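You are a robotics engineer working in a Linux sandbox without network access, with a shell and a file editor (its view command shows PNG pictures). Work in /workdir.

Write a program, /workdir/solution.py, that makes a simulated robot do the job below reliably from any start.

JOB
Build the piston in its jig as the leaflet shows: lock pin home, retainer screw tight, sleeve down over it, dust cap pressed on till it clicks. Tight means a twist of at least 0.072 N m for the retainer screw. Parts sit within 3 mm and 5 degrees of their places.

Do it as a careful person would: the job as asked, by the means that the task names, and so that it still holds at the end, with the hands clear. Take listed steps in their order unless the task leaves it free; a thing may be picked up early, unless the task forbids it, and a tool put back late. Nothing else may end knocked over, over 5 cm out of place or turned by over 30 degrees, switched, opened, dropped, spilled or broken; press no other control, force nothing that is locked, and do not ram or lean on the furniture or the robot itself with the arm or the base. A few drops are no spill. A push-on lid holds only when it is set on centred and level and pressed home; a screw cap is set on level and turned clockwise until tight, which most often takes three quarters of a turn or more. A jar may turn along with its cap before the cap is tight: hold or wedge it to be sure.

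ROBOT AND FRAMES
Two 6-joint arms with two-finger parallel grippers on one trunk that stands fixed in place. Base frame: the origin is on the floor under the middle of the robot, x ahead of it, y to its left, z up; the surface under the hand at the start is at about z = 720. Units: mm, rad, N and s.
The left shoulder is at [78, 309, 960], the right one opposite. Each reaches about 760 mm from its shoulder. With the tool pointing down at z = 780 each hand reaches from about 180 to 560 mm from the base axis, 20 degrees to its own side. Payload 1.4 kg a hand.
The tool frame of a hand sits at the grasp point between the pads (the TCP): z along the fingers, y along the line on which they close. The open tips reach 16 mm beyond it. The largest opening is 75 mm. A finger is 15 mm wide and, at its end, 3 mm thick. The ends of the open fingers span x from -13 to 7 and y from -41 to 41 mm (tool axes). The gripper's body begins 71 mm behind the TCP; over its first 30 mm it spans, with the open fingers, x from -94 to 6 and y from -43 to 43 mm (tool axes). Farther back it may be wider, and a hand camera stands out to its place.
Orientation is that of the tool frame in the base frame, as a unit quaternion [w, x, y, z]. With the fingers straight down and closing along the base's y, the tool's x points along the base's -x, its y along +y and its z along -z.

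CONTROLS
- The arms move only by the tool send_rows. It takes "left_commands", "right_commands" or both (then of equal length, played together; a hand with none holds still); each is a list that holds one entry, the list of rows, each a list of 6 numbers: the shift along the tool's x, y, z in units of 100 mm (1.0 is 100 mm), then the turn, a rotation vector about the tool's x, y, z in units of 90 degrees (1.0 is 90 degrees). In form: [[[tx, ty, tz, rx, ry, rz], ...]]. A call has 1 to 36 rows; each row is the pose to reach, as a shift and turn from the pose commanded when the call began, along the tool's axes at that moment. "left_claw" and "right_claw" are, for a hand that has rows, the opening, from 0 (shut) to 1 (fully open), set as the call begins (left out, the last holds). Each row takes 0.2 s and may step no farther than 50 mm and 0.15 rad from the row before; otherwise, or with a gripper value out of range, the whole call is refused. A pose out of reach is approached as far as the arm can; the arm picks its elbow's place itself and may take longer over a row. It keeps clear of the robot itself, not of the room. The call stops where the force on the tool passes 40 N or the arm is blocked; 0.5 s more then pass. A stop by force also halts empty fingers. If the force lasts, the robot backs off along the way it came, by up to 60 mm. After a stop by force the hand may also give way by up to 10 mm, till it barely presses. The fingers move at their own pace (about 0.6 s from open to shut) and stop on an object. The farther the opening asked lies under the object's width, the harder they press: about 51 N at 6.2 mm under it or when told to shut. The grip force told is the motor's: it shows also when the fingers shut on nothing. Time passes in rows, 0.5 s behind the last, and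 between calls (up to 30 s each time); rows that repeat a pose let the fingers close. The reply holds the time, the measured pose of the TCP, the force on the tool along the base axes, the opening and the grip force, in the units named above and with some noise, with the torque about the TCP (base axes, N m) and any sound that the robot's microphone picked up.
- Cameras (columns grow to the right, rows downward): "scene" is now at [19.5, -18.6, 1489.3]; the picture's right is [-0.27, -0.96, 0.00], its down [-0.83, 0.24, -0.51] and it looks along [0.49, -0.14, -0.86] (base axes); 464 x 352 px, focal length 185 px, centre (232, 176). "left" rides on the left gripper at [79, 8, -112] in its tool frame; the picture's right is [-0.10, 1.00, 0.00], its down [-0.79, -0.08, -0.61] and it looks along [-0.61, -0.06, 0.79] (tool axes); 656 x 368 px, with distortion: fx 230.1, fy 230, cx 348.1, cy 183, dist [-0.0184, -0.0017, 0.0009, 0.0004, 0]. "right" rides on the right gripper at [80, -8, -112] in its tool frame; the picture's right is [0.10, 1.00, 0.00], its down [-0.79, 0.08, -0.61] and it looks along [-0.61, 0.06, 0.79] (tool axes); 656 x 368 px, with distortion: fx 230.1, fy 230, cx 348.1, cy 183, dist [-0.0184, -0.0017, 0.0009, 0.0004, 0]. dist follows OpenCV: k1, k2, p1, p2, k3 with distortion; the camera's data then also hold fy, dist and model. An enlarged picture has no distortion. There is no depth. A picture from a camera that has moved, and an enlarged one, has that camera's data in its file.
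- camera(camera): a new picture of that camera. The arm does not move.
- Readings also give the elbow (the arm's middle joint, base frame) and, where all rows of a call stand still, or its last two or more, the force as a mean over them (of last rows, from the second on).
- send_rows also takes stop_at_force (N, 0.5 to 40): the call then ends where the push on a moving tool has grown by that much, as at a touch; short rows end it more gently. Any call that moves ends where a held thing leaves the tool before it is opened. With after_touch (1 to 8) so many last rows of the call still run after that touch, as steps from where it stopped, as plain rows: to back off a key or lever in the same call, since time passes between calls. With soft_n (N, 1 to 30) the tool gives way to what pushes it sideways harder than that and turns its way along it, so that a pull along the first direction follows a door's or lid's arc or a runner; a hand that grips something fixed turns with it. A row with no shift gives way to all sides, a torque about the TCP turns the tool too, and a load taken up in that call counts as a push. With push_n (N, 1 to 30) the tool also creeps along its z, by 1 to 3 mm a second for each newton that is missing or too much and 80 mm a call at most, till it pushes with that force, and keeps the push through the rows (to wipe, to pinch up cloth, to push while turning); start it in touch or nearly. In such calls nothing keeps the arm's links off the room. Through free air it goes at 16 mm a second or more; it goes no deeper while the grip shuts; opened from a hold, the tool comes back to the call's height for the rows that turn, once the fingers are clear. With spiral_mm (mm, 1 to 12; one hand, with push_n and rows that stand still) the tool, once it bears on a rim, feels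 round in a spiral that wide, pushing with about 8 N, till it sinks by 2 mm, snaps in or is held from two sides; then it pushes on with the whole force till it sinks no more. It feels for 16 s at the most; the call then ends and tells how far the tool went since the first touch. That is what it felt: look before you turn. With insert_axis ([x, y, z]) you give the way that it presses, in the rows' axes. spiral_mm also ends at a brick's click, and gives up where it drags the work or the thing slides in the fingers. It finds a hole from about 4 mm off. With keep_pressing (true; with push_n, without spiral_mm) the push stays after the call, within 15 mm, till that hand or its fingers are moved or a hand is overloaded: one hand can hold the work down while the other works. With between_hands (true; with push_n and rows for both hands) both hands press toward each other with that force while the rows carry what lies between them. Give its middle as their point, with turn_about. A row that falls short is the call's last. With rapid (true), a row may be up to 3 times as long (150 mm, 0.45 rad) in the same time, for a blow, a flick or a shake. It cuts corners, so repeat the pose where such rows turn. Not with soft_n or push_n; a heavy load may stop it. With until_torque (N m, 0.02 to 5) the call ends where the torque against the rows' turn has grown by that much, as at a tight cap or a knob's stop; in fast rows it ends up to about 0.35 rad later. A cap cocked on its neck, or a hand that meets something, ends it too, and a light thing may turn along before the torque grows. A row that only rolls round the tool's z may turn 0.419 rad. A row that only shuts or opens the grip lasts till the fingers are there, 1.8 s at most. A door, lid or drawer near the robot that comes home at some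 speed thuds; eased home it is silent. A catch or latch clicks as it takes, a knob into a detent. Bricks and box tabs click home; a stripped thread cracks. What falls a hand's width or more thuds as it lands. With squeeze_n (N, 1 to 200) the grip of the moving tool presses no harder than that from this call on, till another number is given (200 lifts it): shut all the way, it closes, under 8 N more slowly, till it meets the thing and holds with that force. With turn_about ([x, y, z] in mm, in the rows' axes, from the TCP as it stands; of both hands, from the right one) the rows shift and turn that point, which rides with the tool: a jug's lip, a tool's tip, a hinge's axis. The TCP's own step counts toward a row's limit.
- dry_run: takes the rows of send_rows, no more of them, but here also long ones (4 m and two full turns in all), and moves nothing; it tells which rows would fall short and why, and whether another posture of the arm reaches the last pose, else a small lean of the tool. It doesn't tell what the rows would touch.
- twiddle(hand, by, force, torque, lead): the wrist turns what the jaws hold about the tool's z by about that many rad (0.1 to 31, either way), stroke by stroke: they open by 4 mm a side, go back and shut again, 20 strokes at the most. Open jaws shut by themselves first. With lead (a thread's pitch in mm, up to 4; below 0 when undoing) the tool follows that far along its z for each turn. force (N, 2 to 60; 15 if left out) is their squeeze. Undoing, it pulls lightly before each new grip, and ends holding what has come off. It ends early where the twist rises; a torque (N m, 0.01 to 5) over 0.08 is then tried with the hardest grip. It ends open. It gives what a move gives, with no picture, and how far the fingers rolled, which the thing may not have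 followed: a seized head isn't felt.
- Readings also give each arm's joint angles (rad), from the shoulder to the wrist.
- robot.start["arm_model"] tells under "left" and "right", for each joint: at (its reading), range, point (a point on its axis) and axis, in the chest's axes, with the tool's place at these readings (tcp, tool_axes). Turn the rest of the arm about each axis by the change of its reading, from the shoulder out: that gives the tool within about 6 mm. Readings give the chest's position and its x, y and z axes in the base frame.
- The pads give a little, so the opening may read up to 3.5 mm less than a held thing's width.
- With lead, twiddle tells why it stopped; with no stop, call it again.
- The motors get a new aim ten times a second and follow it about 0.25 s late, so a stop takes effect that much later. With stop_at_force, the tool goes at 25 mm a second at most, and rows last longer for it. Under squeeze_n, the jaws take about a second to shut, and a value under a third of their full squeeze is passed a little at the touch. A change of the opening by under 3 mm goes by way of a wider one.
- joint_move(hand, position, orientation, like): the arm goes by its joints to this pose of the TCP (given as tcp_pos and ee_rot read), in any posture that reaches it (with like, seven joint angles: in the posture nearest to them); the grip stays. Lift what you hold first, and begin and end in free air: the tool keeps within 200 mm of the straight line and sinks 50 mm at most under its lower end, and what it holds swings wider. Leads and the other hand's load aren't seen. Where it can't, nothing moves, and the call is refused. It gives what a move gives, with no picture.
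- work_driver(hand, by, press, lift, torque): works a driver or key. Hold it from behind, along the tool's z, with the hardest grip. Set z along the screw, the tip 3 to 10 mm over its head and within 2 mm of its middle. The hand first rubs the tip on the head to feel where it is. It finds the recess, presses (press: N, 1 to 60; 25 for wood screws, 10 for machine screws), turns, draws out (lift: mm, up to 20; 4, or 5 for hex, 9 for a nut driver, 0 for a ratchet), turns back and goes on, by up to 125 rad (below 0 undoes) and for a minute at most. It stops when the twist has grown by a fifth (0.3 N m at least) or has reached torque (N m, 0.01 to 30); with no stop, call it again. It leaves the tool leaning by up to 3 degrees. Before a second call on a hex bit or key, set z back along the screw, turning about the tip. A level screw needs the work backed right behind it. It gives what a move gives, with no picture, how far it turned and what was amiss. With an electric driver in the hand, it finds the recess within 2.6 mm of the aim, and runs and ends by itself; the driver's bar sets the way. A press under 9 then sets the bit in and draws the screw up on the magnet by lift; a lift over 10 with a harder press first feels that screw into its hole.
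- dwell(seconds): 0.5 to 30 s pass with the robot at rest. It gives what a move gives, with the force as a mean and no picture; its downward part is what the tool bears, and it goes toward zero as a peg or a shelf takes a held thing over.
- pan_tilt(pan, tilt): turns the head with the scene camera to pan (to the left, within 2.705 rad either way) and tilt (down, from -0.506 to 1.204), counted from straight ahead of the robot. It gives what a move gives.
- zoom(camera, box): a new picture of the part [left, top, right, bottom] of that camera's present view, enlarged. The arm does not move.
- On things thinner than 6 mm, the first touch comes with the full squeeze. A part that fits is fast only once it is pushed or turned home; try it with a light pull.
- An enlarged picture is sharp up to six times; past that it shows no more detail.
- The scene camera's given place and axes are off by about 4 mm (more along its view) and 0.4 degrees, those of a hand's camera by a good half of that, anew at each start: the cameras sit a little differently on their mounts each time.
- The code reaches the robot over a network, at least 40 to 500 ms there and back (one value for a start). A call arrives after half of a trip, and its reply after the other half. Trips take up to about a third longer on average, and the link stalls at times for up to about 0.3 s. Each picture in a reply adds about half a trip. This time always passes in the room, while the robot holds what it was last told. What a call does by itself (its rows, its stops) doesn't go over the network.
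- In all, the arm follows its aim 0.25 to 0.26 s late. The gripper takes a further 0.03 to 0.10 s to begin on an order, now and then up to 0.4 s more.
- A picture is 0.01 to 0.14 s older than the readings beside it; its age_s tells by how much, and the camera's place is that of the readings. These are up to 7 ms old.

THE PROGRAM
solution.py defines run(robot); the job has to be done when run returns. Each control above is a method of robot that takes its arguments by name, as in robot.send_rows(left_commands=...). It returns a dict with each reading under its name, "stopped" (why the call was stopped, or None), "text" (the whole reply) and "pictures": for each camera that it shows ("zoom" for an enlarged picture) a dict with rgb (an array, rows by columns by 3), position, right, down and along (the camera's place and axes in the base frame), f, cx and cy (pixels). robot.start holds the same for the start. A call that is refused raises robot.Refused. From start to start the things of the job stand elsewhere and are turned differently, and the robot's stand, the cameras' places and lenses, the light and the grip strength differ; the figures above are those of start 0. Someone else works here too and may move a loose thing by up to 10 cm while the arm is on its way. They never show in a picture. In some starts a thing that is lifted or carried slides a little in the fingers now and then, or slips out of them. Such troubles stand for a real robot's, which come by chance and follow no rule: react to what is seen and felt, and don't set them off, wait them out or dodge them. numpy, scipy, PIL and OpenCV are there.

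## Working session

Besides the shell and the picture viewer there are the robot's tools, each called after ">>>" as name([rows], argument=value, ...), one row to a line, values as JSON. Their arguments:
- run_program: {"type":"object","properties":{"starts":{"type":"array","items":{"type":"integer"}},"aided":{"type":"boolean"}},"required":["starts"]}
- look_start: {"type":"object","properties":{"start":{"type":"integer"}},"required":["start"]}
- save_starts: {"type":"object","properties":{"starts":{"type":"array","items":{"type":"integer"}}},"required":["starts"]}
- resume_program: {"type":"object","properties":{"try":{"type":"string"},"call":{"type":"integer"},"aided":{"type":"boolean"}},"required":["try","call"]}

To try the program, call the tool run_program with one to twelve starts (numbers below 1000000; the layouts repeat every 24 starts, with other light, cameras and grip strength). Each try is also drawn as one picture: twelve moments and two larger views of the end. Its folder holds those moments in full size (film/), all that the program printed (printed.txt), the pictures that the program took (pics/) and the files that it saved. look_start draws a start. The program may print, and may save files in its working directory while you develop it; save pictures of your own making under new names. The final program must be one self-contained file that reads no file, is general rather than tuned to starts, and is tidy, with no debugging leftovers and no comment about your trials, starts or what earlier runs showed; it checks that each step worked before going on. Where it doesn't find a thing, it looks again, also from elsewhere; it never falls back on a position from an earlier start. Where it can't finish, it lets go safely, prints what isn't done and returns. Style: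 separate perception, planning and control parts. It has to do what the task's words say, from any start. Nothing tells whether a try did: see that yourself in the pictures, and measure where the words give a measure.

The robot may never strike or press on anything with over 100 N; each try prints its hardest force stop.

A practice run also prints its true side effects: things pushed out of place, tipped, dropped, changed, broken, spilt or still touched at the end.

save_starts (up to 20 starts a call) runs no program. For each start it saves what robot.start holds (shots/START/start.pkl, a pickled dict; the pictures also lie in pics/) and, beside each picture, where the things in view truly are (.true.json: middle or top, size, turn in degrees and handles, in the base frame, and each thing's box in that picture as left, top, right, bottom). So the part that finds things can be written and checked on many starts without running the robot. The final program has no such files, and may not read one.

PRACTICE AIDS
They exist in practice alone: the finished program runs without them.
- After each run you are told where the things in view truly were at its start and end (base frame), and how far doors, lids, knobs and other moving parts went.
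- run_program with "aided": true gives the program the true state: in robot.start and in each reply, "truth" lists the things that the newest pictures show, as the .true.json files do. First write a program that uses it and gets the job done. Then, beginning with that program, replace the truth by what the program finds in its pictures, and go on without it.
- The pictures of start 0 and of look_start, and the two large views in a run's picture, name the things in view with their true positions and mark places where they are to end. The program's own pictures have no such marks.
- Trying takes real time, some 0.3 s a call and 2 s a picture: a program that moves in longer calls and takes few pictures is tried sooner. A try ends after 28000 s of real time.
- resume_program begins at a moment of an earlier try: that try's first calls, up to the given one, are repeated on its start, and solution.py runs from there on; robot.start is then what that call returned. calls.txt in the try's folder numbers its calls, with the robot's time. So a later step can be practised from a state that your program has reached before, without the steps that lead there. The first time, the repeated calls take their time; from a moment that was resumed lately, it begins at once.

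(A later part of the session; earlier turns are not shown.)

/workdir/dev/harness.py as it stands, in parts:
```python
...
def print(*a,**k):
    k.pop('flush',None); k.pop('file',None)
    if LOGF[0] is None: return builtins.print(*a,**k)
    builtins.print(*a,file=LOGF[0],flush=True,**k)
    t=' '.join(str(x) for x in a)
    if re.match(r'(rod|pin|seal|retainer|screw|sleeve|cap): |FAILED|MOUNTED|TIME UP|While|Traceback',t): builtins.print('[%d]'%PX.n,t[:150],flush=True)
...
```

```bash
cd /workdir; cat src/23_parts.py; cat src/40_planner.py
```

```text
PLATES = 11.5


class Kind:
    """What is known beforehand of a thing: its shape, its telling colour and the ways it can lie.

    It is laid out in one of its rests, and a fall may leave it in one of its upsets. A flat thing that has come to lie
    upside down tips upright when it is let go in the pose toppling.
    """

    def __init__(self, shape, colour, rests=(HERE,), upsets=(), turns=1, least=0.3, flat=False):
        self.shape, self.colour, self.rests, self.upsets, self.turns, self.least = shape, colour, rests, upsets, turns, least
        self.middle = (shape.skin.min(0) + shape.skin.max(0)) / 2
        self.radius = norm(shape.skin - self.middle, axis=1).max()
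        on_table = [rest for rest in [*rests, *upsets] if self.lowest(rest) < 2]
        self.stable = on_table[:2 + len(upsets)]
        self.fallen = [*rests, *upsets, *(shift(PLATES * Z) @ rest for rest in on_table)]
        self.toppling = [shift(51.5 * Z) @ spin(Y, 74 * DEG) @ shift(-self.middle)] * flat

    def lowest(self, T):
        return place(T, self.shape.skin)[..., 2].min(-1)

    def lying(self, rest, spot, headings):
        """Poses of the thing in that rest, with its middle over the spot."""
        middle = place(rest, self.middle) * [1, 1, 0]
        return shift([spot[0], spot[1], TABLE]) @ spin(Z, np.asarray(headings, float)) @ shift(-middle) @ rest

    def headings(self, rest):
        """The headings that have to be tried to find it in that rest; turns is its symmetry, 0 for a round thing."""
        if abs(rest[2, 2]) < 0.99:
            return np.arange(24) * np.pi / 12
        return np.arange(-180, 180, 8 * self.turns) * DEG / self.turns if self.turns else np.zeros(1)


def on_side(height, rise, roll=0.0):
    return shift(height * Z) @ spin(Y, (90 - rise) * DEG) @ spin(Z, roll * DEG)


def upside_down(height):
    return shift(height * Z) @ DOWN


KINDS = {
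    "jig": Kind(jig_shape(), "orange", least=0.4),
    "stand": Kind(stand_shape(), "dark", turns=2),
    "driver": Kind(driver_shape(), "yellow", [shift(18 * Z)], turns=2, least=0.2),
    "board": Kind(board_shape(), "white", turns=2),
    "fork": Kind(fork_shape(), "dark", turns=4),
    "rest": Kind(rest_shape(), "dark", turns=2),
    "cap": Kind(cap_shape(), "red", upsets=[upside_down(19)], turns=0, flat=True),
    "sleeve": Kind(sleeve_shape(), "dark", upsets=[on_side(27.8, 2.1), upside_down(52.2)], turns=0, least=0.22),
    "seal": Kind(seal_shape(), "brown", [shift(22 * Z), HERE], [upside_down(6.9)], turns=0, flat=True),
    "retainer": Kind(retainer_shape(), "grey", [shift(21 * Z), HERE], [upside_down(7.8)], turns=0, flat=True),
    "pin": Kind(pin_shape(), "red", [on_side(11.2, -6)], turns=0, least=0.2),
    "rod": Kind(rod_shape(), "metal", [on_side(23.5, 4.5, 90), on_side(22.8, 15), on_side(23.2, 9, 45),
                                       on_side(23.2, 9, -45)], turns=2, least=0.2),
    "screw": Kind(screw_shape(), "metal", [shift(11.7 * Z)], [on_side(4.35, 10)], turns=0, least=0.15),
}


CORNERS = np.array([[-5.8, 0, 16], [6.6, 0, 16]])


def by_corner(low, tilts=range(-20, 51, 5), depth=6.2):
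    """Grasps from above on an upright round thing, with the fingers' lowest corner at the height low."""
    tilts = np.array(tilts) * DEG
    aside = np.maximum(0.5, depth * (1 - abs(tilts) / (45 * DEG))) * np.where(tilts < 0, 1, -1)
    corner = CORNERS[(tilts >= 0).astype(int)]
    return shift(np.outer(aside, X) + low * Z) @ leaning(0, tilts) @ shift(-corner)


def when_upset(name, height, low, headings=(0,), depth=6.2):
    """Grasps from above on a round thing that lies upset, over a height of its own axis and turned from that axis."""
    upset = KINDS[name].upsets[0]
    grasps = np.vstack([spin(Z, heading * DEG) @ by_corner(low, range(-35, 51, 5), depth) for heading in headings])
    return inv(upset) @ shift(place(upset, height * Z) * [1, 1, 0]) @ grasps


def by_pad(height, pad, tilts):
    """Grasps that put a point of the pads on the thing's axis at that height."""
    return shift(height * Z) @ leaning(0, np.array(tilts) * DEG) @ shift(-np.array(pad, float))


def by_ends(height, away):
    """Grasps with the jaws along the thing's axis and the fingertips so far away from it."""
    return shift(height * Z) @ spin(X, np.array([-90, 90]) * DEG) @ shift([-0.4, 0, -16 - away])


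def by_tips(height, facing):
    """Poses of shut fingers whose foremost corner bears on the middle of a thing's end."""
    tilt, roll = grid(np.arange(0, 61, 10) * DEG, np.arange(0, 360, 30) * DEG)
    turned = spin(Y, tilt) @ spin(Z, roll)
    corners = np.array(list(itertools.product((-5.3, 6.1), (-2, 2), [16])))
    weights = np.exp(2 * place(turned, corners)[..., 2])
    return shift(height * Z) @ facing @ turned @ shift(-weights @ corners / weights.sum(1, keepdims=True))


class Hold:
    """One way to hold a part: the tool's poses in the part's frame, turned about its axis; alike ones share a key.

    Across a slim place the jaws may come askew, since they turn the part straight as they shut. Where the fingers
    stand out beyond the part, they have to let go of it early. They may end leeway off their pose, and by so much
    more as grounded says where they reach down to what the part lies on.
    """

    def __init__(self, width, grasps, turns=range(0, 360, 10), round_part=True, seats=True, leeway=3.0, early=0.0,
                 grounded=0.0):
        self.width, self.seats, self.leeway, self.early, self.grounded = width, seats, leeway, early, grounded
        self.slim = width < 15 and not seats
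        index, turns = grid(np.arange(len(grasps)), np.array(turns))
        self.grasps = spin(Z, turns * DEG) @ grasps[index]
        self.alike = index * 360 + (0 if round_part else turns % 180)

    def least_alike(self, cost):
        """For each grasp, the least cost among the grasps that differ from it only by the part's symmetry."""
        least = np.empty_like(cost)
        for key in np.unique(self.alike):
            least[..., self.alike == key] = cost[..., self.alike == key].min(-1, keepdims=True)
        return least


class Part:
    """How a thing is held, and how it goes into its seat on the thing named on.

    tip is the point that goes in first, entry how far before the seat that happens, short how far before the seat
    the fingers let go, tolerance how exactly the tip has to be aimed (mm, degrees), and force how hard it may be pushed.
    ledge is the height over the seat of what lies under the fingertips, back the place of the end that is pushed,
    and home how near to its seat the part has to come.
    """

    def __init__(self, name, holds, on, seat, tip, entry, short=0.0, tolerance=(0.55, 1.4), force=4.0, squeeze=200,
                 ledge=-99.0, back=None, home=1.2):
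        self.name, self.holds, self.on, self.seat = name, holds, on, seat
        self.tip, self.entry, self.short, self.tolerance = tip * Z, entry, short, np.multiply(tolerance, [1, DEG])
        self.force, self.squeeze, self.ledge, self.home = force, squeeze, ledge, home
        self.slack = 2.2 + entry / 40
        self.inward = Z if tip > 0 else -Z
        self.shown = (back or 0.0) * Z
        self.push = back and Hold(0.0, by_tips(back, HERE if tip > 0 else DOWN), range(0, 360, 20))

    def before(self, seat, distance):
        return seat @ shift(-distance * self.inward)

    def let_go_at(self, grip):
        """How far before the seat the fingers have to let go, with the part held like that."""
        return max(self.short, self.ledge + 0.5 - place(inv(grip), CORNERS)[:, 2].min())


ALL_ROUND = range(-180, 180, 10)
SIDEWAYS = [*range(-140, -44, 10), *range(49, 141, 7)]
ROD_HOLDS = [Hold(47.1, by_pad(3.5, (1, 0, 9), [*range(-130, -39, 10), *range(0, 137, 8)]), round_part=False),
             Hold(12.2, by_pad(-46.4, (0, 0, 4), ALL_ROUND), (90, 270), False, False),
             Hold(39.2, by_pad(-46.4, (0.5, 0, 11), ALL_ROUND), (0, 180), False, False),
             Hold(7.1, by_ends(3.55, 12), round_part=False, seats=False)]
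PIN_HOLDS = [Hold(22.5, by_pad(-13.5, (0.5, 0, 10.5), SIDEWAYS)), Hold(23.3, by_ends(-11.65, 5.8), seats=False),
             Hold(10.3, by_pad(16, (0.5, 0, 11.5), SIDEWAYS), seats=False)]
SEAL_HOLDS = [Hold(48.6, by_corner(1.0), leeway=1.7), Hold(48.6, when_upset("seal", 0, 1.5), seats=False, leeway=1.7)]
RETAINER_HOLDS = [Hold(44.2, by_corner(3.9), leeway=1.3), Hold(44.2, when_upset("retainer", 0, 1.5), seats=False, leeway=1.7)]
SCREW_HOLDS = [Hold(8.8, by_corner(-4.5), leeway=1.8, early=1.5),
               Hold(8.8, when_upset("screw", 1.8, 1.0, (0, 180), 8.3), leeway=1.4, early=3.0, grounded=3.0),
               Hold(4.9, when_upset("screw", -6.8, 0.7, (0, 180)), seats=False, leeway=1.4, grounded=3.0),
               Hold(15.3, when_upset("screw", -3.7, 0.7, (90, 270)), seats=False, leeway=1.4, grounded=3.0)]
SLEEVE_HOLDS = [Hold(59.2, by_corner(38.0)), Hold(56.6, when_upset("sleeve", 27, 18.0, (0, 180)), seats=False)]
CAP_HOLDS = [Hold(21.8, by_corner(9.0), leeway=2.0), Hold(59.8, when_upset("cap", 0, 7.0), seats=False)]
TURNING = by_corner(0.0, range(5, 56, 5), 5.0)
PARTS = {part.name: part for part in (
    Part("rod", ROD_HOLDS, "jig", shift(80 * Z), -66.0, 66.0, short=8.0, tolerance=(0.8, 0.9), force=8, ledge=2.0),
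    Part("pin", PIN_HOLDS, "jig", shift([-30.84, 0, 33.5]) @ ALONG_X, 57.0, 57.0, short=22.0, tolerance=(0.65, 1.4),
         force=6, back=-23.3),
    Part("seal", SEAL_HOLDS, "rod", shift(7.0 * Z), 0.0, 4.9, squeeze=25),
    Part("retainer", RETAINER_HOLDS, "seal", shift(2.35 * Z), 0.0, 4.55, squeeze=25, ledge=4.55),
    Part("screw", SCREW_HOLDS, "retainer", shift(7.8 * Z), -11.4, 11.4, short=6.0, tolerance=(0.7, 2.0), squeeze=25,
         ledge=0.0),
    Part("sleeve", SLEEVE_HOLDS, "seal", shift(-29.3 * Z), 0.0, 36.4, tolerance=(0.55, 1.0), force=20),
    Part("cap", CAP_HOLDS, "sleeve", shift(47.4 * Z), 0.0, 4.8, short=1.0,
         tolerance=(0.65, 1.5), back=19.0, home=2.5),
)}


class Bench:
    """Where the things are believed to be."""

    def __init__(self):
        self.poses = {}
        self.mounted = ["jig"]
        self.shapes = {name: kind.shape for name, kind in KINDS.items()}

    def add(self, name, shape, T):
        self.shapes[name], self.poses[name] = shape, T

    def middle(self, name):
        return place(self.poses[name], KINDS[name].middle)

    def seat(self, part):
        return (self.poses[part.on] if part.on in self.mounted else self.seat(PARTS[part.on])) @ part.seat

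    def misfit(self, part):
        """How far a part lies before its seat, how far beside the seat's axis, and how much it leans."""
        if part.name not in self.poses:
            return np.full(3, np.inf)
        T = inv(self.seat(part)) @ self.poses[part.name]
        return np.array([-T[:3, 3] @ part.inward, norm(T[:2, 3]), angle_between(T[:3, 2], Z)])

    def has_entered(self, part):
        return (self.misfit(part) < [part.entry - 1, 4.5, 8 * DEG]).all()

    def is_home(self, part):
        return (abs(self.misfit(part)) < [part.home, 4.0, 4 * DEG]).all()

    def mount(self, part):
        """Notes that a part sits level in its seat."""
        seat = self.seat(part)
        T = inv(seat) @ self.poses[part.name]
        self.poses[part.name] = seat @ shift(T[:3, 3] * [1, 1, 0]) @ spin(Z, bearing(T[:3, 0]))
        self.mounted.append(part.name)

    def shift_stack(self, way):
        for name, T in self.poses.items():
            if name in PARTS and norm((T - self.poses["jig"])[:2, 3]) < 12:
                self.poses[name] = shift(way) @ T

    def things(self, but=()):
        return [(self.shapes[name], T) for name, T in self.poses.items() if name not in but]

    def prisms(self, but=()):
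        return [prism.moved(T) for shape, T in self.things(but) for prism in shape.prisms]

    def gaps(self, name, T):
        """How far a thing at T is from the table, and how far from the nearest other thing."""
        points = place(T, np.vstack([self.shapes[name].skin, self.shapes[name].spots]))
        return points[:, 2].min() - TABLE, min(prism.distance(points).min() for prism in self.prisms([name]))

    def turn_board(self):
        """The board looks alike from both ends; what stands on its pedestals tells them apart."""
        for name, x in PEDESTALS.items():
            if name in self.poses and "board" in self.poses:
                if norm(place(inv(self.poses["board"]), self.poses[name][:3, 3]) - [-x, 0, 22]) < 8:
                    self.poses["board"] = self.poses["board"] @ spin(Z, np.pi)
# ======================================================================================================
# Planning
# ======================================================================================================

LEVERS = np.array([500, 500, 400, 280, 280, 170])
ROOM = [Prism(shift([0, 0, 700]), [183, 450, 200]), Prism(shift([0, 0, 1200]), [60, 60, 400], 60),
        Prism(shift([900, 0, 900]), [100, 900, 400])]
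FAR = 60.0


class Planner:
    """Finds postures and ways that keep the arms clear of the things, of the room and of each other."""

    def __init__(self, bench, arms):
        self.bench, self.arms = bench, arms
        self.random = np.random.default_rng(0)

    def load_balls(self, arm):
        if arm.load is None:
            return NO_BALLS
        skin = place(arm.grip, self.bench.shapes[arm.load].skin)
        return np.c_[skin, np.ones(len(skin))][::1 + len(skin) // 60]

    def taken_up_by(self, arm):
        """The balls that cover an arm where it is and where it is about to go."""
        spots, sizes = arm.model.balls(np.array([arm.posture, *arm.reserved]), arm.width, self.load_balls(arm))
        return spots.reshape(-1, 3), np.tile(sizes, len(spots))

    def clearance(self, arm, q, opening=None, extra=None, but=(), alone=False):
        """For each posture, the least distance of arm, hand and load from all but the things in but (up to FAR)."""
        q = np.atleast_2d(q)
        least = np.full(len(q), -FAR)
        ok = self.within_range(arm, q)
        if ok.any():
            centres, radii = arm.model.balls(q[ok], arm.width if opening is None else opening,
                                             self.load_balls(arm) if extra is None else extra)
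            gaps = np.minimum(centres[..., 2] - TABLE - radii, FAR)
            radii = np.broadcast_to(radii, gaps.shape)
            squares = (centres ** 2).sum(-1)
            for prism in self.bench.prisms(but) + ROOM:
                middle = prism.pose[:3, 3]
                near = squares - 2 * centres @ middle + middle @ middle < (norm(prism.half) + radii + gaps) ** 2
                near[:, :3] = False
                if near.any():
                    gaps[near] = np.minimum(gaps[near], prism.distance(centres[near]) - radii[near])
            least[ok] = gaps.min(1)
            if not alone:
                spots, sizes = self.taken_up_by(arm.other)
                apart = np.sqrt(abs(squares[..., None] - 2 * centres @ spots.T + (spots ** 2).sum(1)))
                least[ok] = np.minimum(least[ok], (apart - sizes - radii[..., None]).min((1, 2)) - 10)
        return least

    def risk(self, arm, q, opening):
        """A cost for postures near to the things that a touch would upset; their places are known only from afar."""
        centres, radii = arm.model.balls(q, opening)
        prisms = self.bench.prisms([name for name in self.bench.poses if name not in ("driver", "leaflet")])
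        gaps = np.min([(prism.distance(centres) - radii).min(1) for prism in prisms], 0, initial=FAR)
        return 4 * np.exp(-np.maximum(gaps, 0) / 5)

    @staticmethod
    def within_range(arm, q, slack=0.04):
        return arm.kinematics.slack(q) > slack

    def route(self, arm, goal, margin=25.0):
        """Postures that lead to the goal; close to both ends the margin shrinks to what is there."""
        ends = np.array([arm.posture, goal])
        poses, room = arm.model.tool(ends), self.clearance(arm, ends)
        nodes = np.vstack([ends, self.stopovers(arm, poses, margin)])
        lengths = norm((nodes[:, None] - nodes) * LEVERS, axis=2) + 30
        checked = set()
        for _ in range(150):
            total, previous = dijkstra(lengths, indices=0, return_predecessors=True)
            if total[1] > 1e6:
                break
            stops = [1]
            while stops[0]:
                stops.insert(0, previous[stops[0]])
            for a, b in zip(stops, stops[1:]):
                if (a, b) not in checked:
                    q = np.linspace(nodes[a], nodes[b], int(lengths[a, b] / 14) + 2)
                    away = norm(arm.model.tool(q)[:, None, :3, 3] - poses[:, :3, 3], axis=2)
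                    if (self.clearance(arm, q) < np.minimum(margin, (room - 1.5 + 0.25 * away).min(1))).any():
                        lengths[a, b] = lengths[b, a] = 1e7
                        break
                    checked.add((a, b))
            else:
                return nodes[stops[1:]]
        if margin > 15:
            return self.route(arm, goal, 14.0)
        raise NoWay(f"no free way for the {arm.side} arm")

    def stopovers(self, arm, ends, margin):
        """Free postures above and behind both ends of a way, and scattered between them."""
        random, count = self.random, 150
        inward = unit((arm.kinematics.base - ends[:, :3, 3]) * [1, 1, 0])
        near = [shift(up * Z + back * inward[i]) @ ends[i] for i in (0, 1) for up, back in
                ((30, 0), (60, 0), (110, 0), (180, 0), (40, 40), (90, 60), (160, 90), (0, 60), (30, 130))]
        near += [T @ shift(-back * Z) for T in ends for back in (40, 90)]
        poses = between(ends[0], ends[1], count - 1)
        poses[:, :3, :3] = rotation(np.outer(random.normal(0, 0.4, count), Z)) @ poses[:, :3, :3]
        poses[:, :3, 3] += random.normal(0, 90, (count, 3)) + 60 * Z + 70 * inward.mean(0)
        q = arm.model.solve(np.vstack([near, poses]), 1)
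        needed = np.r_[np.full(len(near), min(margin, 8)), np.full(count, margin + 5)]
        return q[self.clearance(arm, q) > needed][:70]

    def viewpoints(self, arm, target, distances, margin=25.0, lift=(12, 26), but=(), count=1500):
        """Free postures, and their cameras' places, from which the hand's camera sees a target past its fingers."""
        random = self.random
        wrist = random.uniform([-1.5, -1.0, -1.9], [0.3, 1.0, 1.9], (count, 3))
        R = spin(Z, bearing(target - arm.kinematics.base)) @ spin(Y, wrist[:, 0]) @ spin(X, wrist[:, 1]) @ spin(Z, wrist[:, 2]) @ DOWN
        aside, up = random.uniform(-0.3, 0.3, count), random.uniform(*lift, count) * DEG
        seen_at = unit(np.c_[aside, -np.tan(up), np.ones(count)]) * random.uniform(*distances, (count, 1))
        q = arm.model.solve(shift(target) @ R @ shift(-place(arm.model.mount, seen_at)), 1)
        q = q[self.within_range(arm, q, 0.1)]
        q = q[self.clearance(arm, q) > margin]
        eyes = (arm.model.tool(q) @ arm.model.mount)[:, :3, 3]
        clear = ~self.things_hide(eyes, target, but) & ~self.arm_hides(arm.other, eyes, target)
        return q[clear], eyes[clear]

    def lookout(self, arm, target, but):
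        """A new posture from which a hand sees the target from low down and across the other hand's line of sight."""
        across = bearing(arm.other.camera[:3, 3] - target)
        for margin in (30, 18):
            q, eyes = self.viewpoints(arm, target, (165, 260), margin, but=but, count=3000)
            if len(q):
                way = unit(eyes - target)
                cost = 2 * np.cos(bearing(way) - across) ** 2 + 6 * (way[:, 2] - 0.42) ** 2 + norm(eyes - target, axis=1) / 120
                cost += 2 * np.maximum(way[:, 0] - 0.2, 0) + 0.15 / arm.kinematics.slack(q)
                cost += np.exp(-(norm(eyes - arm.camera[:3, 3], axis=1) / 70) ** 2)
                return q[cost.argmin()]
        return None

    def overlook(self, target, distances, slope, but=()):
        """The hand, and its posture, that sees a spot on the table from most nearly that slope; None for both if none does."""
        best = (0.7, None, None)
        for arm in self.arms:
            q, eyes = self.viewpoints(arm, target, distances, 35, but=but)
            cost = abs(unit(eyes - target)[:, 2] - np.sin(slope)) + 0.03 / arm.kinematics.slack(q)
            if len(q) and cost.min() < best[0]:
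                best = cost.min(), arm, q[cost.argmin()]
        return best[1:]

    def things_hide(self, eyes, target, but=()):
        """For which of the eyes a thing stands before the target."""
        lines = target + unit(eyes - target)[:, None] * np.arange(12, 130, 8)[:, None]
        return np.any([prism.distance(lines).min(1) < 2 for prism in self.bench.prisms(but)], 0)

    @staticmethod
    def arm_hides(arm, eyes, target):
        ways = unit(eyes - target)
        spots, sizes = arm.model.balls(arm.posture, arm.width)
        along = np.clip(ways @ (spots - target).T, 0, norm(eyes - target, axis=1)[:, None])
        gaps = norm(target + along[..., None] * ways[:, None] - spots, axis=2) - sizes
        return ((gaps < np.minimum(6, 0.2 * along)) & (along > 4)).any(1)
```

```bash
cd /workdir/dev; cat t51.py; echo ------; cat t52.py; echo -----; cat t53.py; echo ----; cat vw.py; echo ----; cat ed.py; ls /tmp/ov; cat t54.py
```

```text
"""saves the first overview of every run as a view with its truth"""
from vw import *
import re,os,json
os.makedirs('/tmp/ov',exist_ok=True)
for d in sorted(glob.glob('/workdir/runs/0*')):
    f=d+'/ck_woken.pkl'
    if not os.path.exists(f): continue
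    try: c=loadck(f); v=c.eyes.first_view
    except Exception as x: print(d,'no',repr(x)[:60]); continue
    s=int(d.split('start')[-1])
    pickle.dump(dict(rgb=v.rgb,f=v.focal,c=v.centre+.5,pose=v.pose,arms=[(a.tool) for a in c.arms]),open('/tmp/ov/%d.pkl'%s,'wb')); print(s,end=' ')
------
from vw import *
import os
rows=[]
for d in sorted(glob.glob('/workdir/runs/03[0-3]*')):
    c=loadck(d+'/ck_woken.pkl'); v=c.eyes.first_view; P=c.eyes.first_poses; s=int(d.split('start')[-1])
    x,y=grid(np.arange(250,600,10.),np.arange(-400,350,10.)); uv=v.project(np.c_[x,y,0*x+TABLE]); uv=uv[v.inside(uv)].round().astype(int)
    mat=np.median(v.rgb[uv[:,1],uv[:,0]],0); out={'mat':mat}
    for n,col in (('board','white'),('retainer','grey'),('sleeve','dark'),('stand','dark'),('jig','orange'),('jig','blue'),('seal','brown'),('cap','red'),('driver','yellow')):
        if n in P:
            v.screens=[(KINDS[k].shape,T) for k,T in P.items() if k in KINDS]
            uv,cs=v.spots(KINDS[n].shape,P[n]); uv=uv[cs==col].round().astype(int)
            out[n+col]=np.median(v.rgb[uv[:,1],uv[:,0]],0)
    rows.append((s,out))
    print(s,' '.join('%s %s'%(k[:3],x.astype(int).tolist()) for k,x in list(out.items())[:5]))
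for k in rows[0][1]:
    A=np.array([o[k] for s,o in rows if k in o]); M=np.array([o['mat'] for s,o in rows if k in o])
    b,h=log_colour(A); g=np.array(COLOURS['mat'][0])/M
    b2,h2=log_colour(A*g); g3=g/np.exp(np.log(g).mean(1,keepdims=True)); b3,h3=log_colour(A*g3)
    print(k,'mean',np.exp(np.log(A).mean(0)).round(),'sd b %.3f h %.3f'%(b.std(),norm(h.std(0))),'| balanced',np.exp(np.log(A*g).mean(0)).round(),'sd b %.3f h %.3f'%(b2.std(),norm(h2.std(0))))
-----
from vw import *
import os
def gains(rgb):
    green=log_colour(rgb)[1][...,1]>0.12
    g=np.divide(COLOURS['mat'][0],np.median(rgb[green],0)); return g/g.mean(),green.mean()
R={}
for d in sorted(glob.glob('/workdir/runs/03[0-3]*')):
    s=int(d.split('start')[-1]); G={c:gains(np.array(Image.open(f'{d}/pics/000_{c}.png').convert('RGB'))) for c in ('scene','left','right')}
    print(s,' '.join('%s %.2f'%(g.round(2),m) for g,m in G.values()))
    c=loadck(d+'/ck_woken.pkl'); v=c.eyes.first_view; P=c.eyes.first_poses
    todo=[('scene',v,n,P[n]) for n in ('retainer','seal','sleeve','cap') if n in P]
    for n in ('retainer','seal','sleeve','cap'):
        for f in files(d.split('/')[-1],['*_ex_%s_'%n])[:1]:
            w,th=loadv(f); todo.append(({'l':'left','r':'right'}[f[-5]],w,n,th[0][1]))
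    for cam,w,n,T in todo:
        w.screens=[]; uv,cs=w.spots(KINDS[n].shape,T); uv=uv.round().astype(int); x=np.median(w.rgb[uv[:,1],uv[:,0]],0)
        R.setdefault((cam=='scene',n),[]).append((x,x*G[cam][0]))
        m=w.rgb[log_colour(w.rgb)[1][...,1]>0.12]
        if len(m)>2000: x=np.median(m,0); R.setdefault((cam=='scene','mat'),[]).append((x,x*G[cam][0]))
for k,A in sorted(R.items()):
    A=np.array(A); print(k,len(A),*['mean %s sd b %.3f h %.3f |'%(A[:,i].mean(0).round(),log_colour(A[:,i])[0].std(),norm(log_colour(A[:,i])[1].std(0))) for i in (0,1)])
----
"""python3 vw.py rundir pattern... [-c cols] [-s scale] [-n no overlay]  -> /tmp/a.png"""
from dv import *
import sys,lib
Shape.tubes=[]; Shape.shells=[]
def unpl(p,memo):
    k=p[0]
    if k=='shape': return KINDS[p[1]].shape
    if k=='dict': return {a:unpl(b,memo) for a,b in p[1].items()}
    if k in('list','tuple'): return (list if k=='list' else tuple)(unpl(v,memo) for v in p[1])
    if k=='ref': return memo[p[1]]
    if k=='proxy': return None
    if k=='view': return View(*p[1:])
    if k=='obj':
        o=memo[p[2]]=object.__new__(getattr(lib,p[1])); vars(o).update(unpl(p[3],memo)); return o
    return p[1]
def loadv(f):
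    d=pickle.load(open(f,'rb')); v=View(d['rgb'],d['f'],d['c'],d['pose']); v.screens=unpl(d['screens'],{}); return v,unpl(d['things'],{})
def loadck(f): return unpl(pickle.load(open(f,'rb'))[1],{})
def files(run,pats): return [f for p in pats for f in sorted(glob.glob(f'/workdir/runs/{run}/v/{p}*'))]
if __name__=='__main__':
    a=sys.argv[1:]; o={'-c':2,'-s':1.}
    for k in o:
        if k in a: i=a.index(k); o[k]=type(o[k])(a[i+1]); del a[i:i+2]
    no='-n' in a; crop='-k' in a; a=[x for x in a if x not in('-n','-k')]; ims=[]
    for f in files(a[0],a[1:]):
        v,th=loadv(f); print(f.split('/')[-1],end=' ')
        if crop:
            ims.append(draw(v,th,o['-s'],True) if not no else draw(v,th,o['-s'],True))
        else: ims.append(draw(v,[] if no else th,o['-s'],False))
    if crop: sheet(ims,cols=o['-c'],size=1300//o['-c'])
    else: mont(ims,'/tmp/a.png',o['-c'])
----
def sub(f,*pairs):
    f='/workdir/'+('src/' if f[0].isdigit() else '')+f; s=open(f).read()
    for a,b in pairs:
        assert s.count(a)==1,(f,a,s.count(a)); s=s.replace(a,b)
    open(f,'w').write(s)
def cut(f,start,end,new):
    """replace from the text start up to (not including) the text end; end None = end of file"""
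    f='/workdir/'+('src/' if f[0].isdigit() else '')+f; s=open(f).read(); assert s.count(start)==1,(start,s.count(start)); i=s.index(start); j=len(s) if end is None else s.index(end,i+1)
    open(f,'w').write(s[:i]+new+s[j:])
12.pkl
13.pkl
14.pkl
15.pkl
16.pkl
17.pkl
18.pkl
19.pkl
20.pkl
21.pkl
22.pkl
23.pkl
25.pkl
26.pkl
27.pkl
29.pkl
30.pkl
31.pkl
32.pkl
35.pkl
48.pkl
49.pkl
52.pkl
55.pkl
57.pkl
58.pkl
"""per part: seconds, and attempts at entering"""
import sys,re,glob
for d in sorted(sum([glob.glob('/workdir/runs/%s*'%a) for a in sys.argv[1:]],[])):
    t0=0;out=[];n=0;m_=0;st=0;prev=False;pk=0
    for l in open(d+'/log.txt'):
        if ' advance (1.0,)' in l: n+=1
        if '] measure ' in l: m_+=1
        if '] stroke ' in l: st+=1
        if '] refine ' in l: pk+=1
        m=re.match(r'== checkpoint (\w+) call \d+ t (\d+)',l)
        if m:
            t=int(m.group(2)); out.append('%s %4d p%d a%d m%-2d%s'%(m.group(1)[:3],t-t0,pk,n,m_,' s%d'%st if st else '') if m.group(1)!='woken' else '%d'%t); t0=t; n=m_=st=pk=0
    print(d.split('/')[-1][:3],d.split('start')[-1],' | '.join(out))
```

```bash
cd /workdir; cat src/41_grasps.py; cat src/24_arm_model.py
```

```text
def raised(T, height):
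    """The tool's pose moved as straight up as it can be without a step toward either jaw."""
    jaws = T[..., :3, 1]
    return shift(height * unit(Z - jaws[..., 2:] * jaws)) @ T


def askew(T, angle):
    """The tool's pose swung about the upright between its fingertips."""
    return swung(T, place(T, 11 * Z), angle)


class Move:
    """A hand's grasp on a part (the tool in the part's frame), and the pose in which it sets the part down."""

    def __init__(self, part, arm, hold, grasp, goal, cost):
        self.part, self.arm, self.hold, self.grasp, self.goal, self.cost = part, arm, hold, grasp, goal, cost
        self.spare, self.skew, self.seats, self.topples = 15, 0.0, False, False

    @property
    def opening(self):
        return min(OPEN, self.hold.width + self.spare)

    def tool_on(self, T):
        """The tool's pose in which the jaws shut on the part at T."""
        return askew(T @ self.grasp, self.skew)


class GraspPlanner:
    """Chooses hand and grasp so that a part can be both picked up and put where it has to go."""

    LIFT = 30.0
    # how much wider than the part the jaws open, how far askew they come (degrees), and what that costs
    STYLES = ((18, 0, 0), (11, 0, 1.5), (7, 0, 4), (26, 20, 5), (26, -20, 5), (34, 38, 8), (34, -38, 8))

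    def __init__(self, planner):
        self.planner, self.bench = planner, planner.bench
        self.failures = []

    def ease(self, arm, poses, level=6.0):
        """How awkward each of the tool's poses is for the arm; infinite out of reach or down on the table."""
        q = arm.kinematics.solve(poses)
        slack = arm.kinematics.slack(q)
        corners = np.array([[80, 0, -115, 1], [-90, 30, -55, 1], [-90, -30, -55, 1]])
        cost = 0.25 / np.maximum(slack, 0.01) + 0.6 * q[..., 4] ** 2 + 0.1 * q[..., 5] ** 2
        cost += level * poses[..., 2, 1] ** 2 + 0.8 * (1 + poses[..., 2, 2])
        for failed, posture in self.failures:
            cost += 2.5 * (failed is arm) * np.exp(-((q - posture) ** 2).sum(-1) / 0.5 ** 2)
        return np.where((slack > 0.08) & ((poses[..., 2, :] @ corners.T).min(-1) > TABLE + 8), cost, np.inf)

    @staticmethod
    def leverage(poses, seat):
        """How far the soft wrist stands beside the axis of a seat, in units of half the hand's length."""
        return norm(place(inv(seat) @ poses, [-44, 0, -240])[:, :2], axis=1) / 120

    def with_room(self, arm, cost, poses, opening, needed, but=()):
        """Adds to the costs what it takes to be in these poses with the jaws so far open."""
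        cost, some = cost.copy(), np.isfinite(cost)
        if some.any():
            q = arm.model.solve(poses[some], 2)
            room = self.planner.clearance(arm, q, opening, NO_BALLS, but, True)
            cost[some] += np.where(room > needed, 2 / np.maximum(room - needed + 1, 1) + self.planner.risk(arm, q, opening), np.inf)
        return cost

    def pick_costs(self, arm, hold, part, T, spare, skew=0.0):
        if skew and not hold.slim:
            return np.full(len(hold.grasps), np.inf)
        poses, opening = askew(T @ hold.grasps, skew), min(OPEN, hold.width + spare)
        cost = self.with_room(arm, self.ease(arm, poses), poses, opening, 0.3)
        cost = self.with_room(arm, cost, poses, hold.width, 0.3, [part.name])
        for lift in (0.3 * self.LIFT, self.LIFT):
            cost = self.with_room(arm, cost, raised(poses, lift), opening, 0.3)
        some = np.isfinite(cost)
        for lift in (12, 50) * some.any().item():
            eyes = (raised(poses[some], lift) @ arm.model.mount)[:, :3, 3]
            cost[some] += 2.5 * self.planner.things_hide(eyes, place(T, KINDS[part.name].middle), [part.name])
        return cost

    def seat_costs(self, arm, hold, part, seat):
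        skin = place(part.before(seat, part.entry + 14), KINDS[part.name].shape.skin)
        if not hold.seats or any(p.distance(skin).min() < 8 for p in self.bench.prisms([part.name, *self.bench.mounted])):
            return np.full(len(hold.grasps), np.inf)
        poses, above = (part.before(seat, distance) @ hold.grasps for distance in (part.short + hold.early, part.entry + 14))
        cost = (self.ease(arm, poses) + self.ease(arm, above)) / 2
        cost += (0.1 + part.force / 16) * self.leverage(poses, seat) ** 2 + hold.early / 2
        cost = self.with_room(arm, cost, poses, hold.width + 10, 2, [part.name])
        for slip in shift(9 * Z) @ spin(Y, np.array([-5, 5]) * DEG) @ shift(-9 * Z):
            cost += 2 * np.isinf(self.with_room(arm, cost, poses @ slip, hold.width, -1, [part.name]))
        return self.with_room(arm, cost, above, hold.width, 6, [part.name])

    def costs(self, method, part, *arguments):
        return {(arm, hold): method(arm, hold, part, *arguments) for arm in self.planner.arms for hold in part.holds}

    @staticmethod
    def link(part, first, second, goal):
        """The best move with the costs first at the one end and second at the other."""
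        moves = []
        for arm, hold in first:
            total = first[arm, hold] + hold.least_alike(second[arm, hold])
            a = total.argmin()
            b = np.where(hold.alike == hold.alike[a], second[arm, hold], np.inf).argmin()
            moves.append(Move(part, arm, hold, hold.grasps[a], goal @ hold.grasps[b] @ inv(hold.grasps[a]), total[a]))
        return min(moves, key=lambda move: move.cost)

    def best_move(self, part):
        """The move that seats a part or, if that is awkward, lays it out better."""
        seat = self.bench.seat(part)
        seats = self.costs(self.seat_costs, part, seat)
        moves = []
        for spare, skew, penalty in self.STYLES:
            if moves and moves[0].cost < penalty + 9:
                break
            picks = self.costs(self.pick_costs, part, self.bench.poses[part.name], spare, skew * DEG)
            new = [self.link(part, picks, seats, seat)]
            new[0].seats = True
            if min([new[0].cost + penalty] + [move.cost for move in moves]) > 9:
                new += self.lay_outs(part, min(spare, 18), picks, seats)
            for move in new:
                move.spare, move.skew, move.cost = spare, skew * DEG, move.cost + penalty
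            moves = sorted(moves + new, key=lambda move: move.cost)
        return moves[0]

    def choose(self, part):
        """The next move toward seating a part; it may take another part out of the way."""
        bench, move = self.bench, self.best_move(part)
        places = np.array([bench.middle(part.name), part.before(bench.seat(part), part.entry)[:3, 3]])
        for other in PARTS.values():
            if move.cost < 13 or other is part or other.name in bench.mounted or other.name not in bench.poses:
                continue
            if norm(places - bench.middle(other.name), axis=1).min() < 170:
                kept = bench.poses.pop(other.name)
                freed = self.best_move(part).cost
                bench.poses[other.name] = kept
                if freed < min(move.cost - 6, 1e3):
                    picks = self.costs(self.pick_costs, other, kept, 15)
                    asides = self.lay_outs(other, 15, picks, picks)
                    if asides:
                        return min(asides, key=lambda aside: aside.cost)
        if not np.isfinite(move.cost):
            raise Trouble(f"no hand can get at the {part.name}")
        return move

    def choose_push(self, part, seat):
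        """The hand, and the pose of its shut fingers on the part, that push it home with the least strain on the wrist."""
        moves, now = [], self.bench.poses[part.name]
        poses = seat @ part.push.grasps
        for arm in self.planner.arms:
            cost = self.ease(arm, poses, 1.0) + 2 * self.leverage(poses, seat) ** 2
            cost[cost > np.sort(cost)[150]] = np.inf
            cost = self.with_room(arm, cost, poses, 0, 6, [part.name])
            cost = self.with_room(arm, cost, part.before(now, 3) @ part.push.grasps, 0, 2)
            cost = self.with_room(arm, cost, part.before(now, 12) @ part.push.grasps, 0, 6)
            moves.append(Move(part, arm, part.push, part.push.grasps[cost.argmin()], seat, cost.min()))
        move = min(moves, key=lambda move: move.cost)
        if not np.isfinite(move.cost):
            raise Trouble(f"no hand can push the {part.name}")
        return move

    def choose_stroke(self, seat, arms, steps):
        """A hand, and its poses along an easy clockwise stroke about the screw, of up to so many steps of 10 degrees."""
        headings, best = np.arange(180, -181, -10) * DEG, (-np.inf, None, None)
        for arm in arms:
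            toward = bearing(seat[:3, 3] - arm.kinematics.base)
            for grasp in TURNING:
                poses = shift(seat[:3, 3]) @ spin(Z, toward + headings) @ grasp
                cost = self.with_room(arm, self.ease(arm, poses), shift(3 * Z) @ poses, 22, 2, ["screw"])
                cost += 3 * angle_between(grasp[:3, 2], -Z)
                for a, b in itertools.combinations(range(len(poses)), 2):
                    if 3 <= b - a <= steps and (b - a) / 2 - cost[a:b + 1].max() > best[0]:
                        best = (b - a) / 2 - cost[a:b + 1].max(), arm, poses[a:b + 1]
        if best[1] is None:
            raise Trouble("no hand can turn the screw")
        return best[1:]

    def free_spots(self, part, count=6):
        """Spots on the table with room for a part and a hand; later parts keep out of the pin's way to the jig."""
        x, y = grid(np.arange(300, 540, 20.0), np.arange(-300, 301, 20.0))
        spots = np.c_[x, y, np.full(len(x), TABLE + 10)]
        prisms = self.bench.prisms([part.name])
        if part.name not in ("rod", "pin"):
            prisms.append(Prism(self.bench.poses["jig"] @ shift(-150 * X), [150, 80, 50]))
        room = np.min([prism.distance(spots) for prism in prisms], 0) - KINDS[part.name].radius
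        merit, chosen = np.where(room > 12, np.minimum(room, 60) - abs(y) / 15 - abs(x - 400) / 8, -np.inf), []
        while len(chosen) < count and np.isfinite(merit).any():
            chosen.append(spots[merit.argmax()])
            merit[norm(spots - chosen[-1], axis=1) < 75] = -np.inf
        return chosen

    def lay_outs(self, part, spare, picks, seats):
        """Moves to free spots, with the cost of going on from there to the seat added."""
        kind, kept = KINDS[part.name], self.bench.poses[part.name]
        picks = {key: cost for key, cost in picks.items() if np.isfinite(cost).any()}
        seats = {key: cost for key, cost in seats.items() if np.isfinite(cost).any()}
        lays = [(rest, rest) for rest in kind.stable] + [(pose, HERE) for pose in kind.toppling if kept[2, 2] < 0]
        lays = np.array([[kind.lying(pose, spot, heading * DEG) for pose in lay] for spot in self.free_spots(part) for lay in lays
                         for heading in range(0, 360, 30 if abs(lay[0][2, 2]) < 0.99 else 360)])
        if not (picks and seats and len(lays)):
            return []

        def estimate(costs, poses):
            totals = []
            for (arm, hold), cost in costs.items():
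                cost = hold.least_alike(cost)
                some = np.isfinite(cost)
                totals.append((self.ease(arm, poses[:, None] @ hold.grasps[some]) + cost[some]).min(1))
            return np.min(totals, 0)

        moves = []
        for T, rest in lays[np.argsort(estimate(picks, lays[:, 0]) + np.minimum(estimate(seats, lays[:, 1]), 30))[:12]]:
            self.bench.poses[part.name] = T
            move = self.link(part, picks, {key: self.pick_costs(*key, part, T, spare) for key in picks}, T)
            if np.isfinite(move.cost):
                self.bench.poses[part.name] = rest
                again = {key: self.pick_costs(*key, part, rest, 18) for key in seats}
                move.cost += min(self.link(part, seats, again, rest).cost, 30)
                move.topples = not np.allclose(T, rest)
                moves.append(move)
            if len(moves) == 3:
                break
        self.bench.poses[part.name] = kept
        return moves

    def letting_go(self, move, goal):
        """The tool's pose that sets a part down at the goal, or as nearly so as it still can after a slide in the fingers."""
        arm, kind = move.arm, KINDS[move.part.name]
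        tools = between(goal @ inv(arm.grip), goal @ move.grasp, 4)
        tools = shift(np.outer(kind.lowest(goal) - kind.lowest(tools @ arm.grip), Z)) @ tools
        room = np.minimum(self.planner.clearance(arm, arm.model.solve(tools), extra=NO_BALLS, alone=True), 0)
        return shift(min(-room.max(), 8) * Z) @ tools[room.argmax()]
NO_BALLS = np.zeros((0, 4))


def hand_balls(opening):
    """Balls (x, y, z, radius) that cover a hand, in the tool's frame; the fingertips are covered closely."""
    balls = [[x, y, -88, 26] for x in (-76, -44, -12) for y in (-26, 26)]
    balls += [[-44, 0, z, 36] for z in (-115, -145)] + [[86, 0, -120, 26], [48, 0, -124, 16], [18, 0, -128, 16]]
    for side in (-1, 1):
        finger = [[x, 1.3, 14.7, 1.3] for x in (5.3, -0.5, -5.5)] + [[x, 1.9, 9, 1.9] for x in (4.7, -3, -10.5)]
        finger += [[x, 2.6, 2, 2.6] for x in (4, -6, -15)] + [[x, 3.5, -7, 3.5] for x in (3, -9, -21)]
        finger += [[x, 5.5, -18, 5.5] for x in (1, -14, -28)] + [[x, 8, -33, 8] for x in (-1, -19, -37)]
        finger += [[x, 14, -55, 14] for x in (-6, -29, -52)] + [[-73, 14, -60, 13]] + [[-87, y, -59, 9.5] for y in (7, 21)]
        finger += [[z - 13.5, 4, z, 4] for z in (-24, -35, -46)]
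        balls += [[x, side * (opening / 2 + y), z, r] for x, y, z, r in finger]
    return np.array(balls, float)


class ArmModel:
    """Where an arm truly is for given readings. Its errors are learned from the hand's pictures of the jig."""

    SLACK = np.array([0.15, 0.08, 0, 0, 0.09, 0.09]) * DEG
    SAG = np.array([0, 0, 0, 1, 1, 1]) * 5.8e-3 * DEG
    SPREAD = np.r_[np.array([1, 1, 1.2, 2.5, 2.5, 2.5]) * DEG, [15] * 3, [DEG] * 3, [2] * 3, [0.5 * DEG] * 3]
    SCATTER = np.array([0.06, 0.06, 0.06, 0.1, 0.1, 0.1]) * DEG
    WEIGHT_AT = np.array([-35.0, 0, -110])

    def __init__(self, kinematics, mount):
        self.kinematics, self.mount = kinematics, mount
        self.errors = np.zeros(18)
        self.trim = np.zeros(6)
        self.sights = []

    def chain(self, q, errors=None):
        """The true pose of the tool, and each joint's axis and a point on it."""
        errors = self.errors + np.r_[self.trim, np.zeros(12)] if errors is None else errors
        T, axes, points = self.kinematics.chain(q)
        lever = np.sum(axes * np.cross(Z, place(T, self.WEIGHT_AT)[..., None, :] - points), -1)
        T, axes, points = self.kinematics.chain(q + errors[:6] + self.SAG * lever)
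        base = shift(400 * X + 800 * Z) @ twist(errors[6:12]) @ shift(-400 * X - 800 * Z)
        return base @ T @ twist(errors[12:]), axes, place(base, points)

    def tool(self, q):
        return self.chain(q)[0]

    def solve(self, T, rounds=3):
        """The posture that truly brings the tool to a pose, or to each of a stack of poses; NaN if out of reach."""
        q = self.kinematics.solve(T)
        guess = np.where(np.isnan(q), [0, 1, -1, -0.5, 0, 0], q)
        for _ in range(rounds):
            q = self.kinematics.solve(T @ inv(self.tool(guess)) @ self.kinematics.pose(guess))
            guess = np.where(np.isnan(q), guess, q)
        return q

    def balls(self, q, opening, extra=NO_BALLS):
        """Centres and radii of the balls that cover the arm, its hand and what that holds."""
        T, axes, points = self.chain(q)
        shoulder, elbow, wrist, neck = (points[..., i, :] for i in (1, 2, 3, 4))
        bend = elbow + 60 * unit(np.cross(wrist - elbow, axes[..., 2, :]))
        arm = [(shoulder + t * (elbow - shoulder), 58) for t in (0.3, 0.65, 1)]
        arm += [(bend + t * (wrist - bend), r) for t, r in ((0.15, 60), (0.4, 45), (0.6, 42), (0.8, 42), (1, 45))]
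        arm += [(neck, 45), (neck + 55 * axes[..., 4, :], 48)]
        hand = np.vstack([hand_balls(opening), extra])
        centres = np.concatenate([np.stack([c for c, _ in arm], -2), place(T, hand[:, :3])], -2)
        return centres, np.r_[[r for _, r in arm], hand[:, 3]]

    def motion(self, q, point):
        """Shift of a point of the room that rides with the tool, and the tool's turn, for a turn of each joint."""
        return self.kinematics.jacobian(q, place(inv(self.tool(q)), point))

    def doubt(self, q, point, scale=1.0):
        """Covariance of that shift and turn, as the joints' play leaves it."""
        J = self.motion(q, point) * self.SCATTER
        return (J @ J.T + np.diag([0.15] * 3 + [0.0003] * 3) ** 2) * scale ** 2

    def learn(self, q, camera, jig, information):
        """Takes in a camera pose that was measured on the jig, with the information on the jig's apparent pose."""
        covariance = np.linalg.inv(information + 1e-4 * np.eye(6)) + self.doubt(q, jig[:3, 3])
        self.sights.append((q, inv(camera) @ jig, np.linalg.cholesky(np.linalg.inv(covariance)).T))
        postures, seen, roots = (np.array(column) for column in zip(*self.sights))

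        def misses(errors):
            off = untwist(inv(jig) @ self.chain(postures, errors)[0] @ self.mount @ seen)
            return (roots @ off[..., None])[..., 0]

        weights = np.ones((len(postures), 1))
        for _ in range(5):
            miss = misses(self.errors)
            J = np.array([((misses(self.errors + 1e-3 * step) - miss) * weights).ravel() for step in np.diag(self.SPREAD)]).T * 1e3
            pull = J.T @ (miss * weights).ravel() + self.errors / self.SPREAD
            self.errors = self.errors - self.SPREAD * np.linalg.solve(J.T @ J + np.eye(18), pull)
            weights = (1 + (misses(self.errors) ** 2).mean(1, keepdims=True) / 6) ** -0.5
        self.trim = np.zeros(6)
        return np.sqrt((misses(self.errors) ** 2).mean(1))

    def set_true(self, q, T):
        """Trims the joints' errors so that this posture gives that pose of the tool."""
        for _ in range(2):
            A = self.tool(q)
            miss = np.r_[T[:3, 3] - A[:3, 3], rotation_vector(T[:3, :3] @ A[:3, :3].T)]
            weights = np.repeat([10, 500], 3)
            J = self.kinematics.jacobian(q) * weights[:, None]
            self.trim = self.trim + np.linalg.solve(J.T @ J + 1e4 * np.eye(6), J.T @ (miss * weights))
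```

```bash
cd /workdir; python3 - <<'EOF'
import glob,numpy as np
np.set_printoptions(precision=2,suppress=True,linewidth=170)
D=np.pi/180
for who in ('follow','nudge'):
    rows=[]
    for f in sorted(glob.glob('runs/03[23]*/lag.txt')):
        for l in open(f):
            p=l.split()
            if p[1]==who: rows.append(list(map(float,p[2:])))
    A=np.array(rows); q,aim,ways,lag,droop,band=[A[:,6*i:6*i+6] for i in range(6)]
    s=(aim-q)/D
    print(who,len(A))
    for j in range(6):
        p,m,z=(s[ways[:,j]==w,j] for w in (1,-1,0))
        print(j,'+: n %d mean %.2f sd %.2f | -: n %d mean %.2f sd %.2f | droop mean %.2f sd %.2f band %.2f'%(len(p),p.mean(),p.std(),len(m),m.mean() if len(m) else 0,m.std() if len(m) else 0,droop[:,j].mean()/D,droop[:,j].std()/D,band[:,j].mean()/D), '| stuck creep sd %.3f frac>0.1: %.2f'%((lag[ways[:,j]==0,j]/D).std(),(abs(lag[ways[:,j]==0,j]/D)>0.1).mean()))
EOF
```

```text
follow 1504
0 +: n 596 mean 0.35 sd 0.13 | -: n 380 mean -0.32 sd 0.15 | droop mean 0.01 sd 0.09 band 0.31 | stuck creep sd 0.178 frac>0.1: 0.41
1 +: n 852 mean 1.18 sd 0.30 | -: n 526 mean -1.37 sd 0.49 | droop mean -0.03 sd 0.23 band 1.25 | stuck creep sd 0.415 frac>0.1: 0.75
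2 +: n 807 mean 0.62 sd 0.33 | -: n 491 mean -0.89 sd 0.46 | droop mean -0.18 sd 0.25 band 0.75 | stuck creep sd 0.340 frac>0.1: 0.72
3 +: n 528 mean 0.64 sd 0.34 | -: n 899 mean -0.92 sd 0.46 | droop mean -0.12 sd 0.24 band 0.81 | stuck creep sd 0.390 frac>0.1: 0.83
4 +: n 566 mean 0.77 sd 0.31 | -: n 389 mean -0.84 sd 0.30 | droop mean -0.00 sd 0.18 band 0.81 | stuck creep sd 0.401 frac>0.1: 0.63
5 +: n 593 mean 1.10 sd 0.44 | -: n 399 mean -0.84 sd 0.27 | droop mean 0.01 sd 0.17 band 0.82 | stuck creep sd 0.386 frac>0.1: 0.69
nudge 1168
0 +: n 199 mean 0.36 sd 0.10 | -: n 44 mean -0.45 sd 0.13 | droop mean 0.01 sd 0.09 band 0.33 | stuck creep sd 0.061 frac>0.1: 0.12
1 +: n 609 mean 1.16 sd 0.36 | -: n 5 mean -1.53 sd 0.28 | droop mean -0.14 sd 0.25 band 1.30 | stuck creep sd 0.077 frac>0.1: 0.09
2 +: n 745 mean 0.32 sd 0.42 | -: n 37 mean -0.75 sd 0.22 | droop mean -0.26 sd 0.36 band 0.70 | stuck creep sd 0.244 frac>0.1: 0.38
3 +: n 59 mean 0.68 sd 0.32 | -: n 66 mean -1.01 sd 0.29 | droop mean -0.18 sd 0.31 band 0.77 | stuck creep sd 0.210 frac>0.1: 0.47
4 +: n 264 mean 0.75 sd 0.28 | -: n 17 mean -0.62 sd 0.30 | droop mean 0.02 sd 0.19 band 0.77 | stuck creep sd 0.066 frac>0.1: 0.12
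5 +: n 955 mean 0.70 sd 0.15 | -: n 11 mean -0.66 sd 0.11 | droop mean 0.02 sd 0.21 band 0.82 | stuck creep sd 0.154 frac>0.1: 0.23
```

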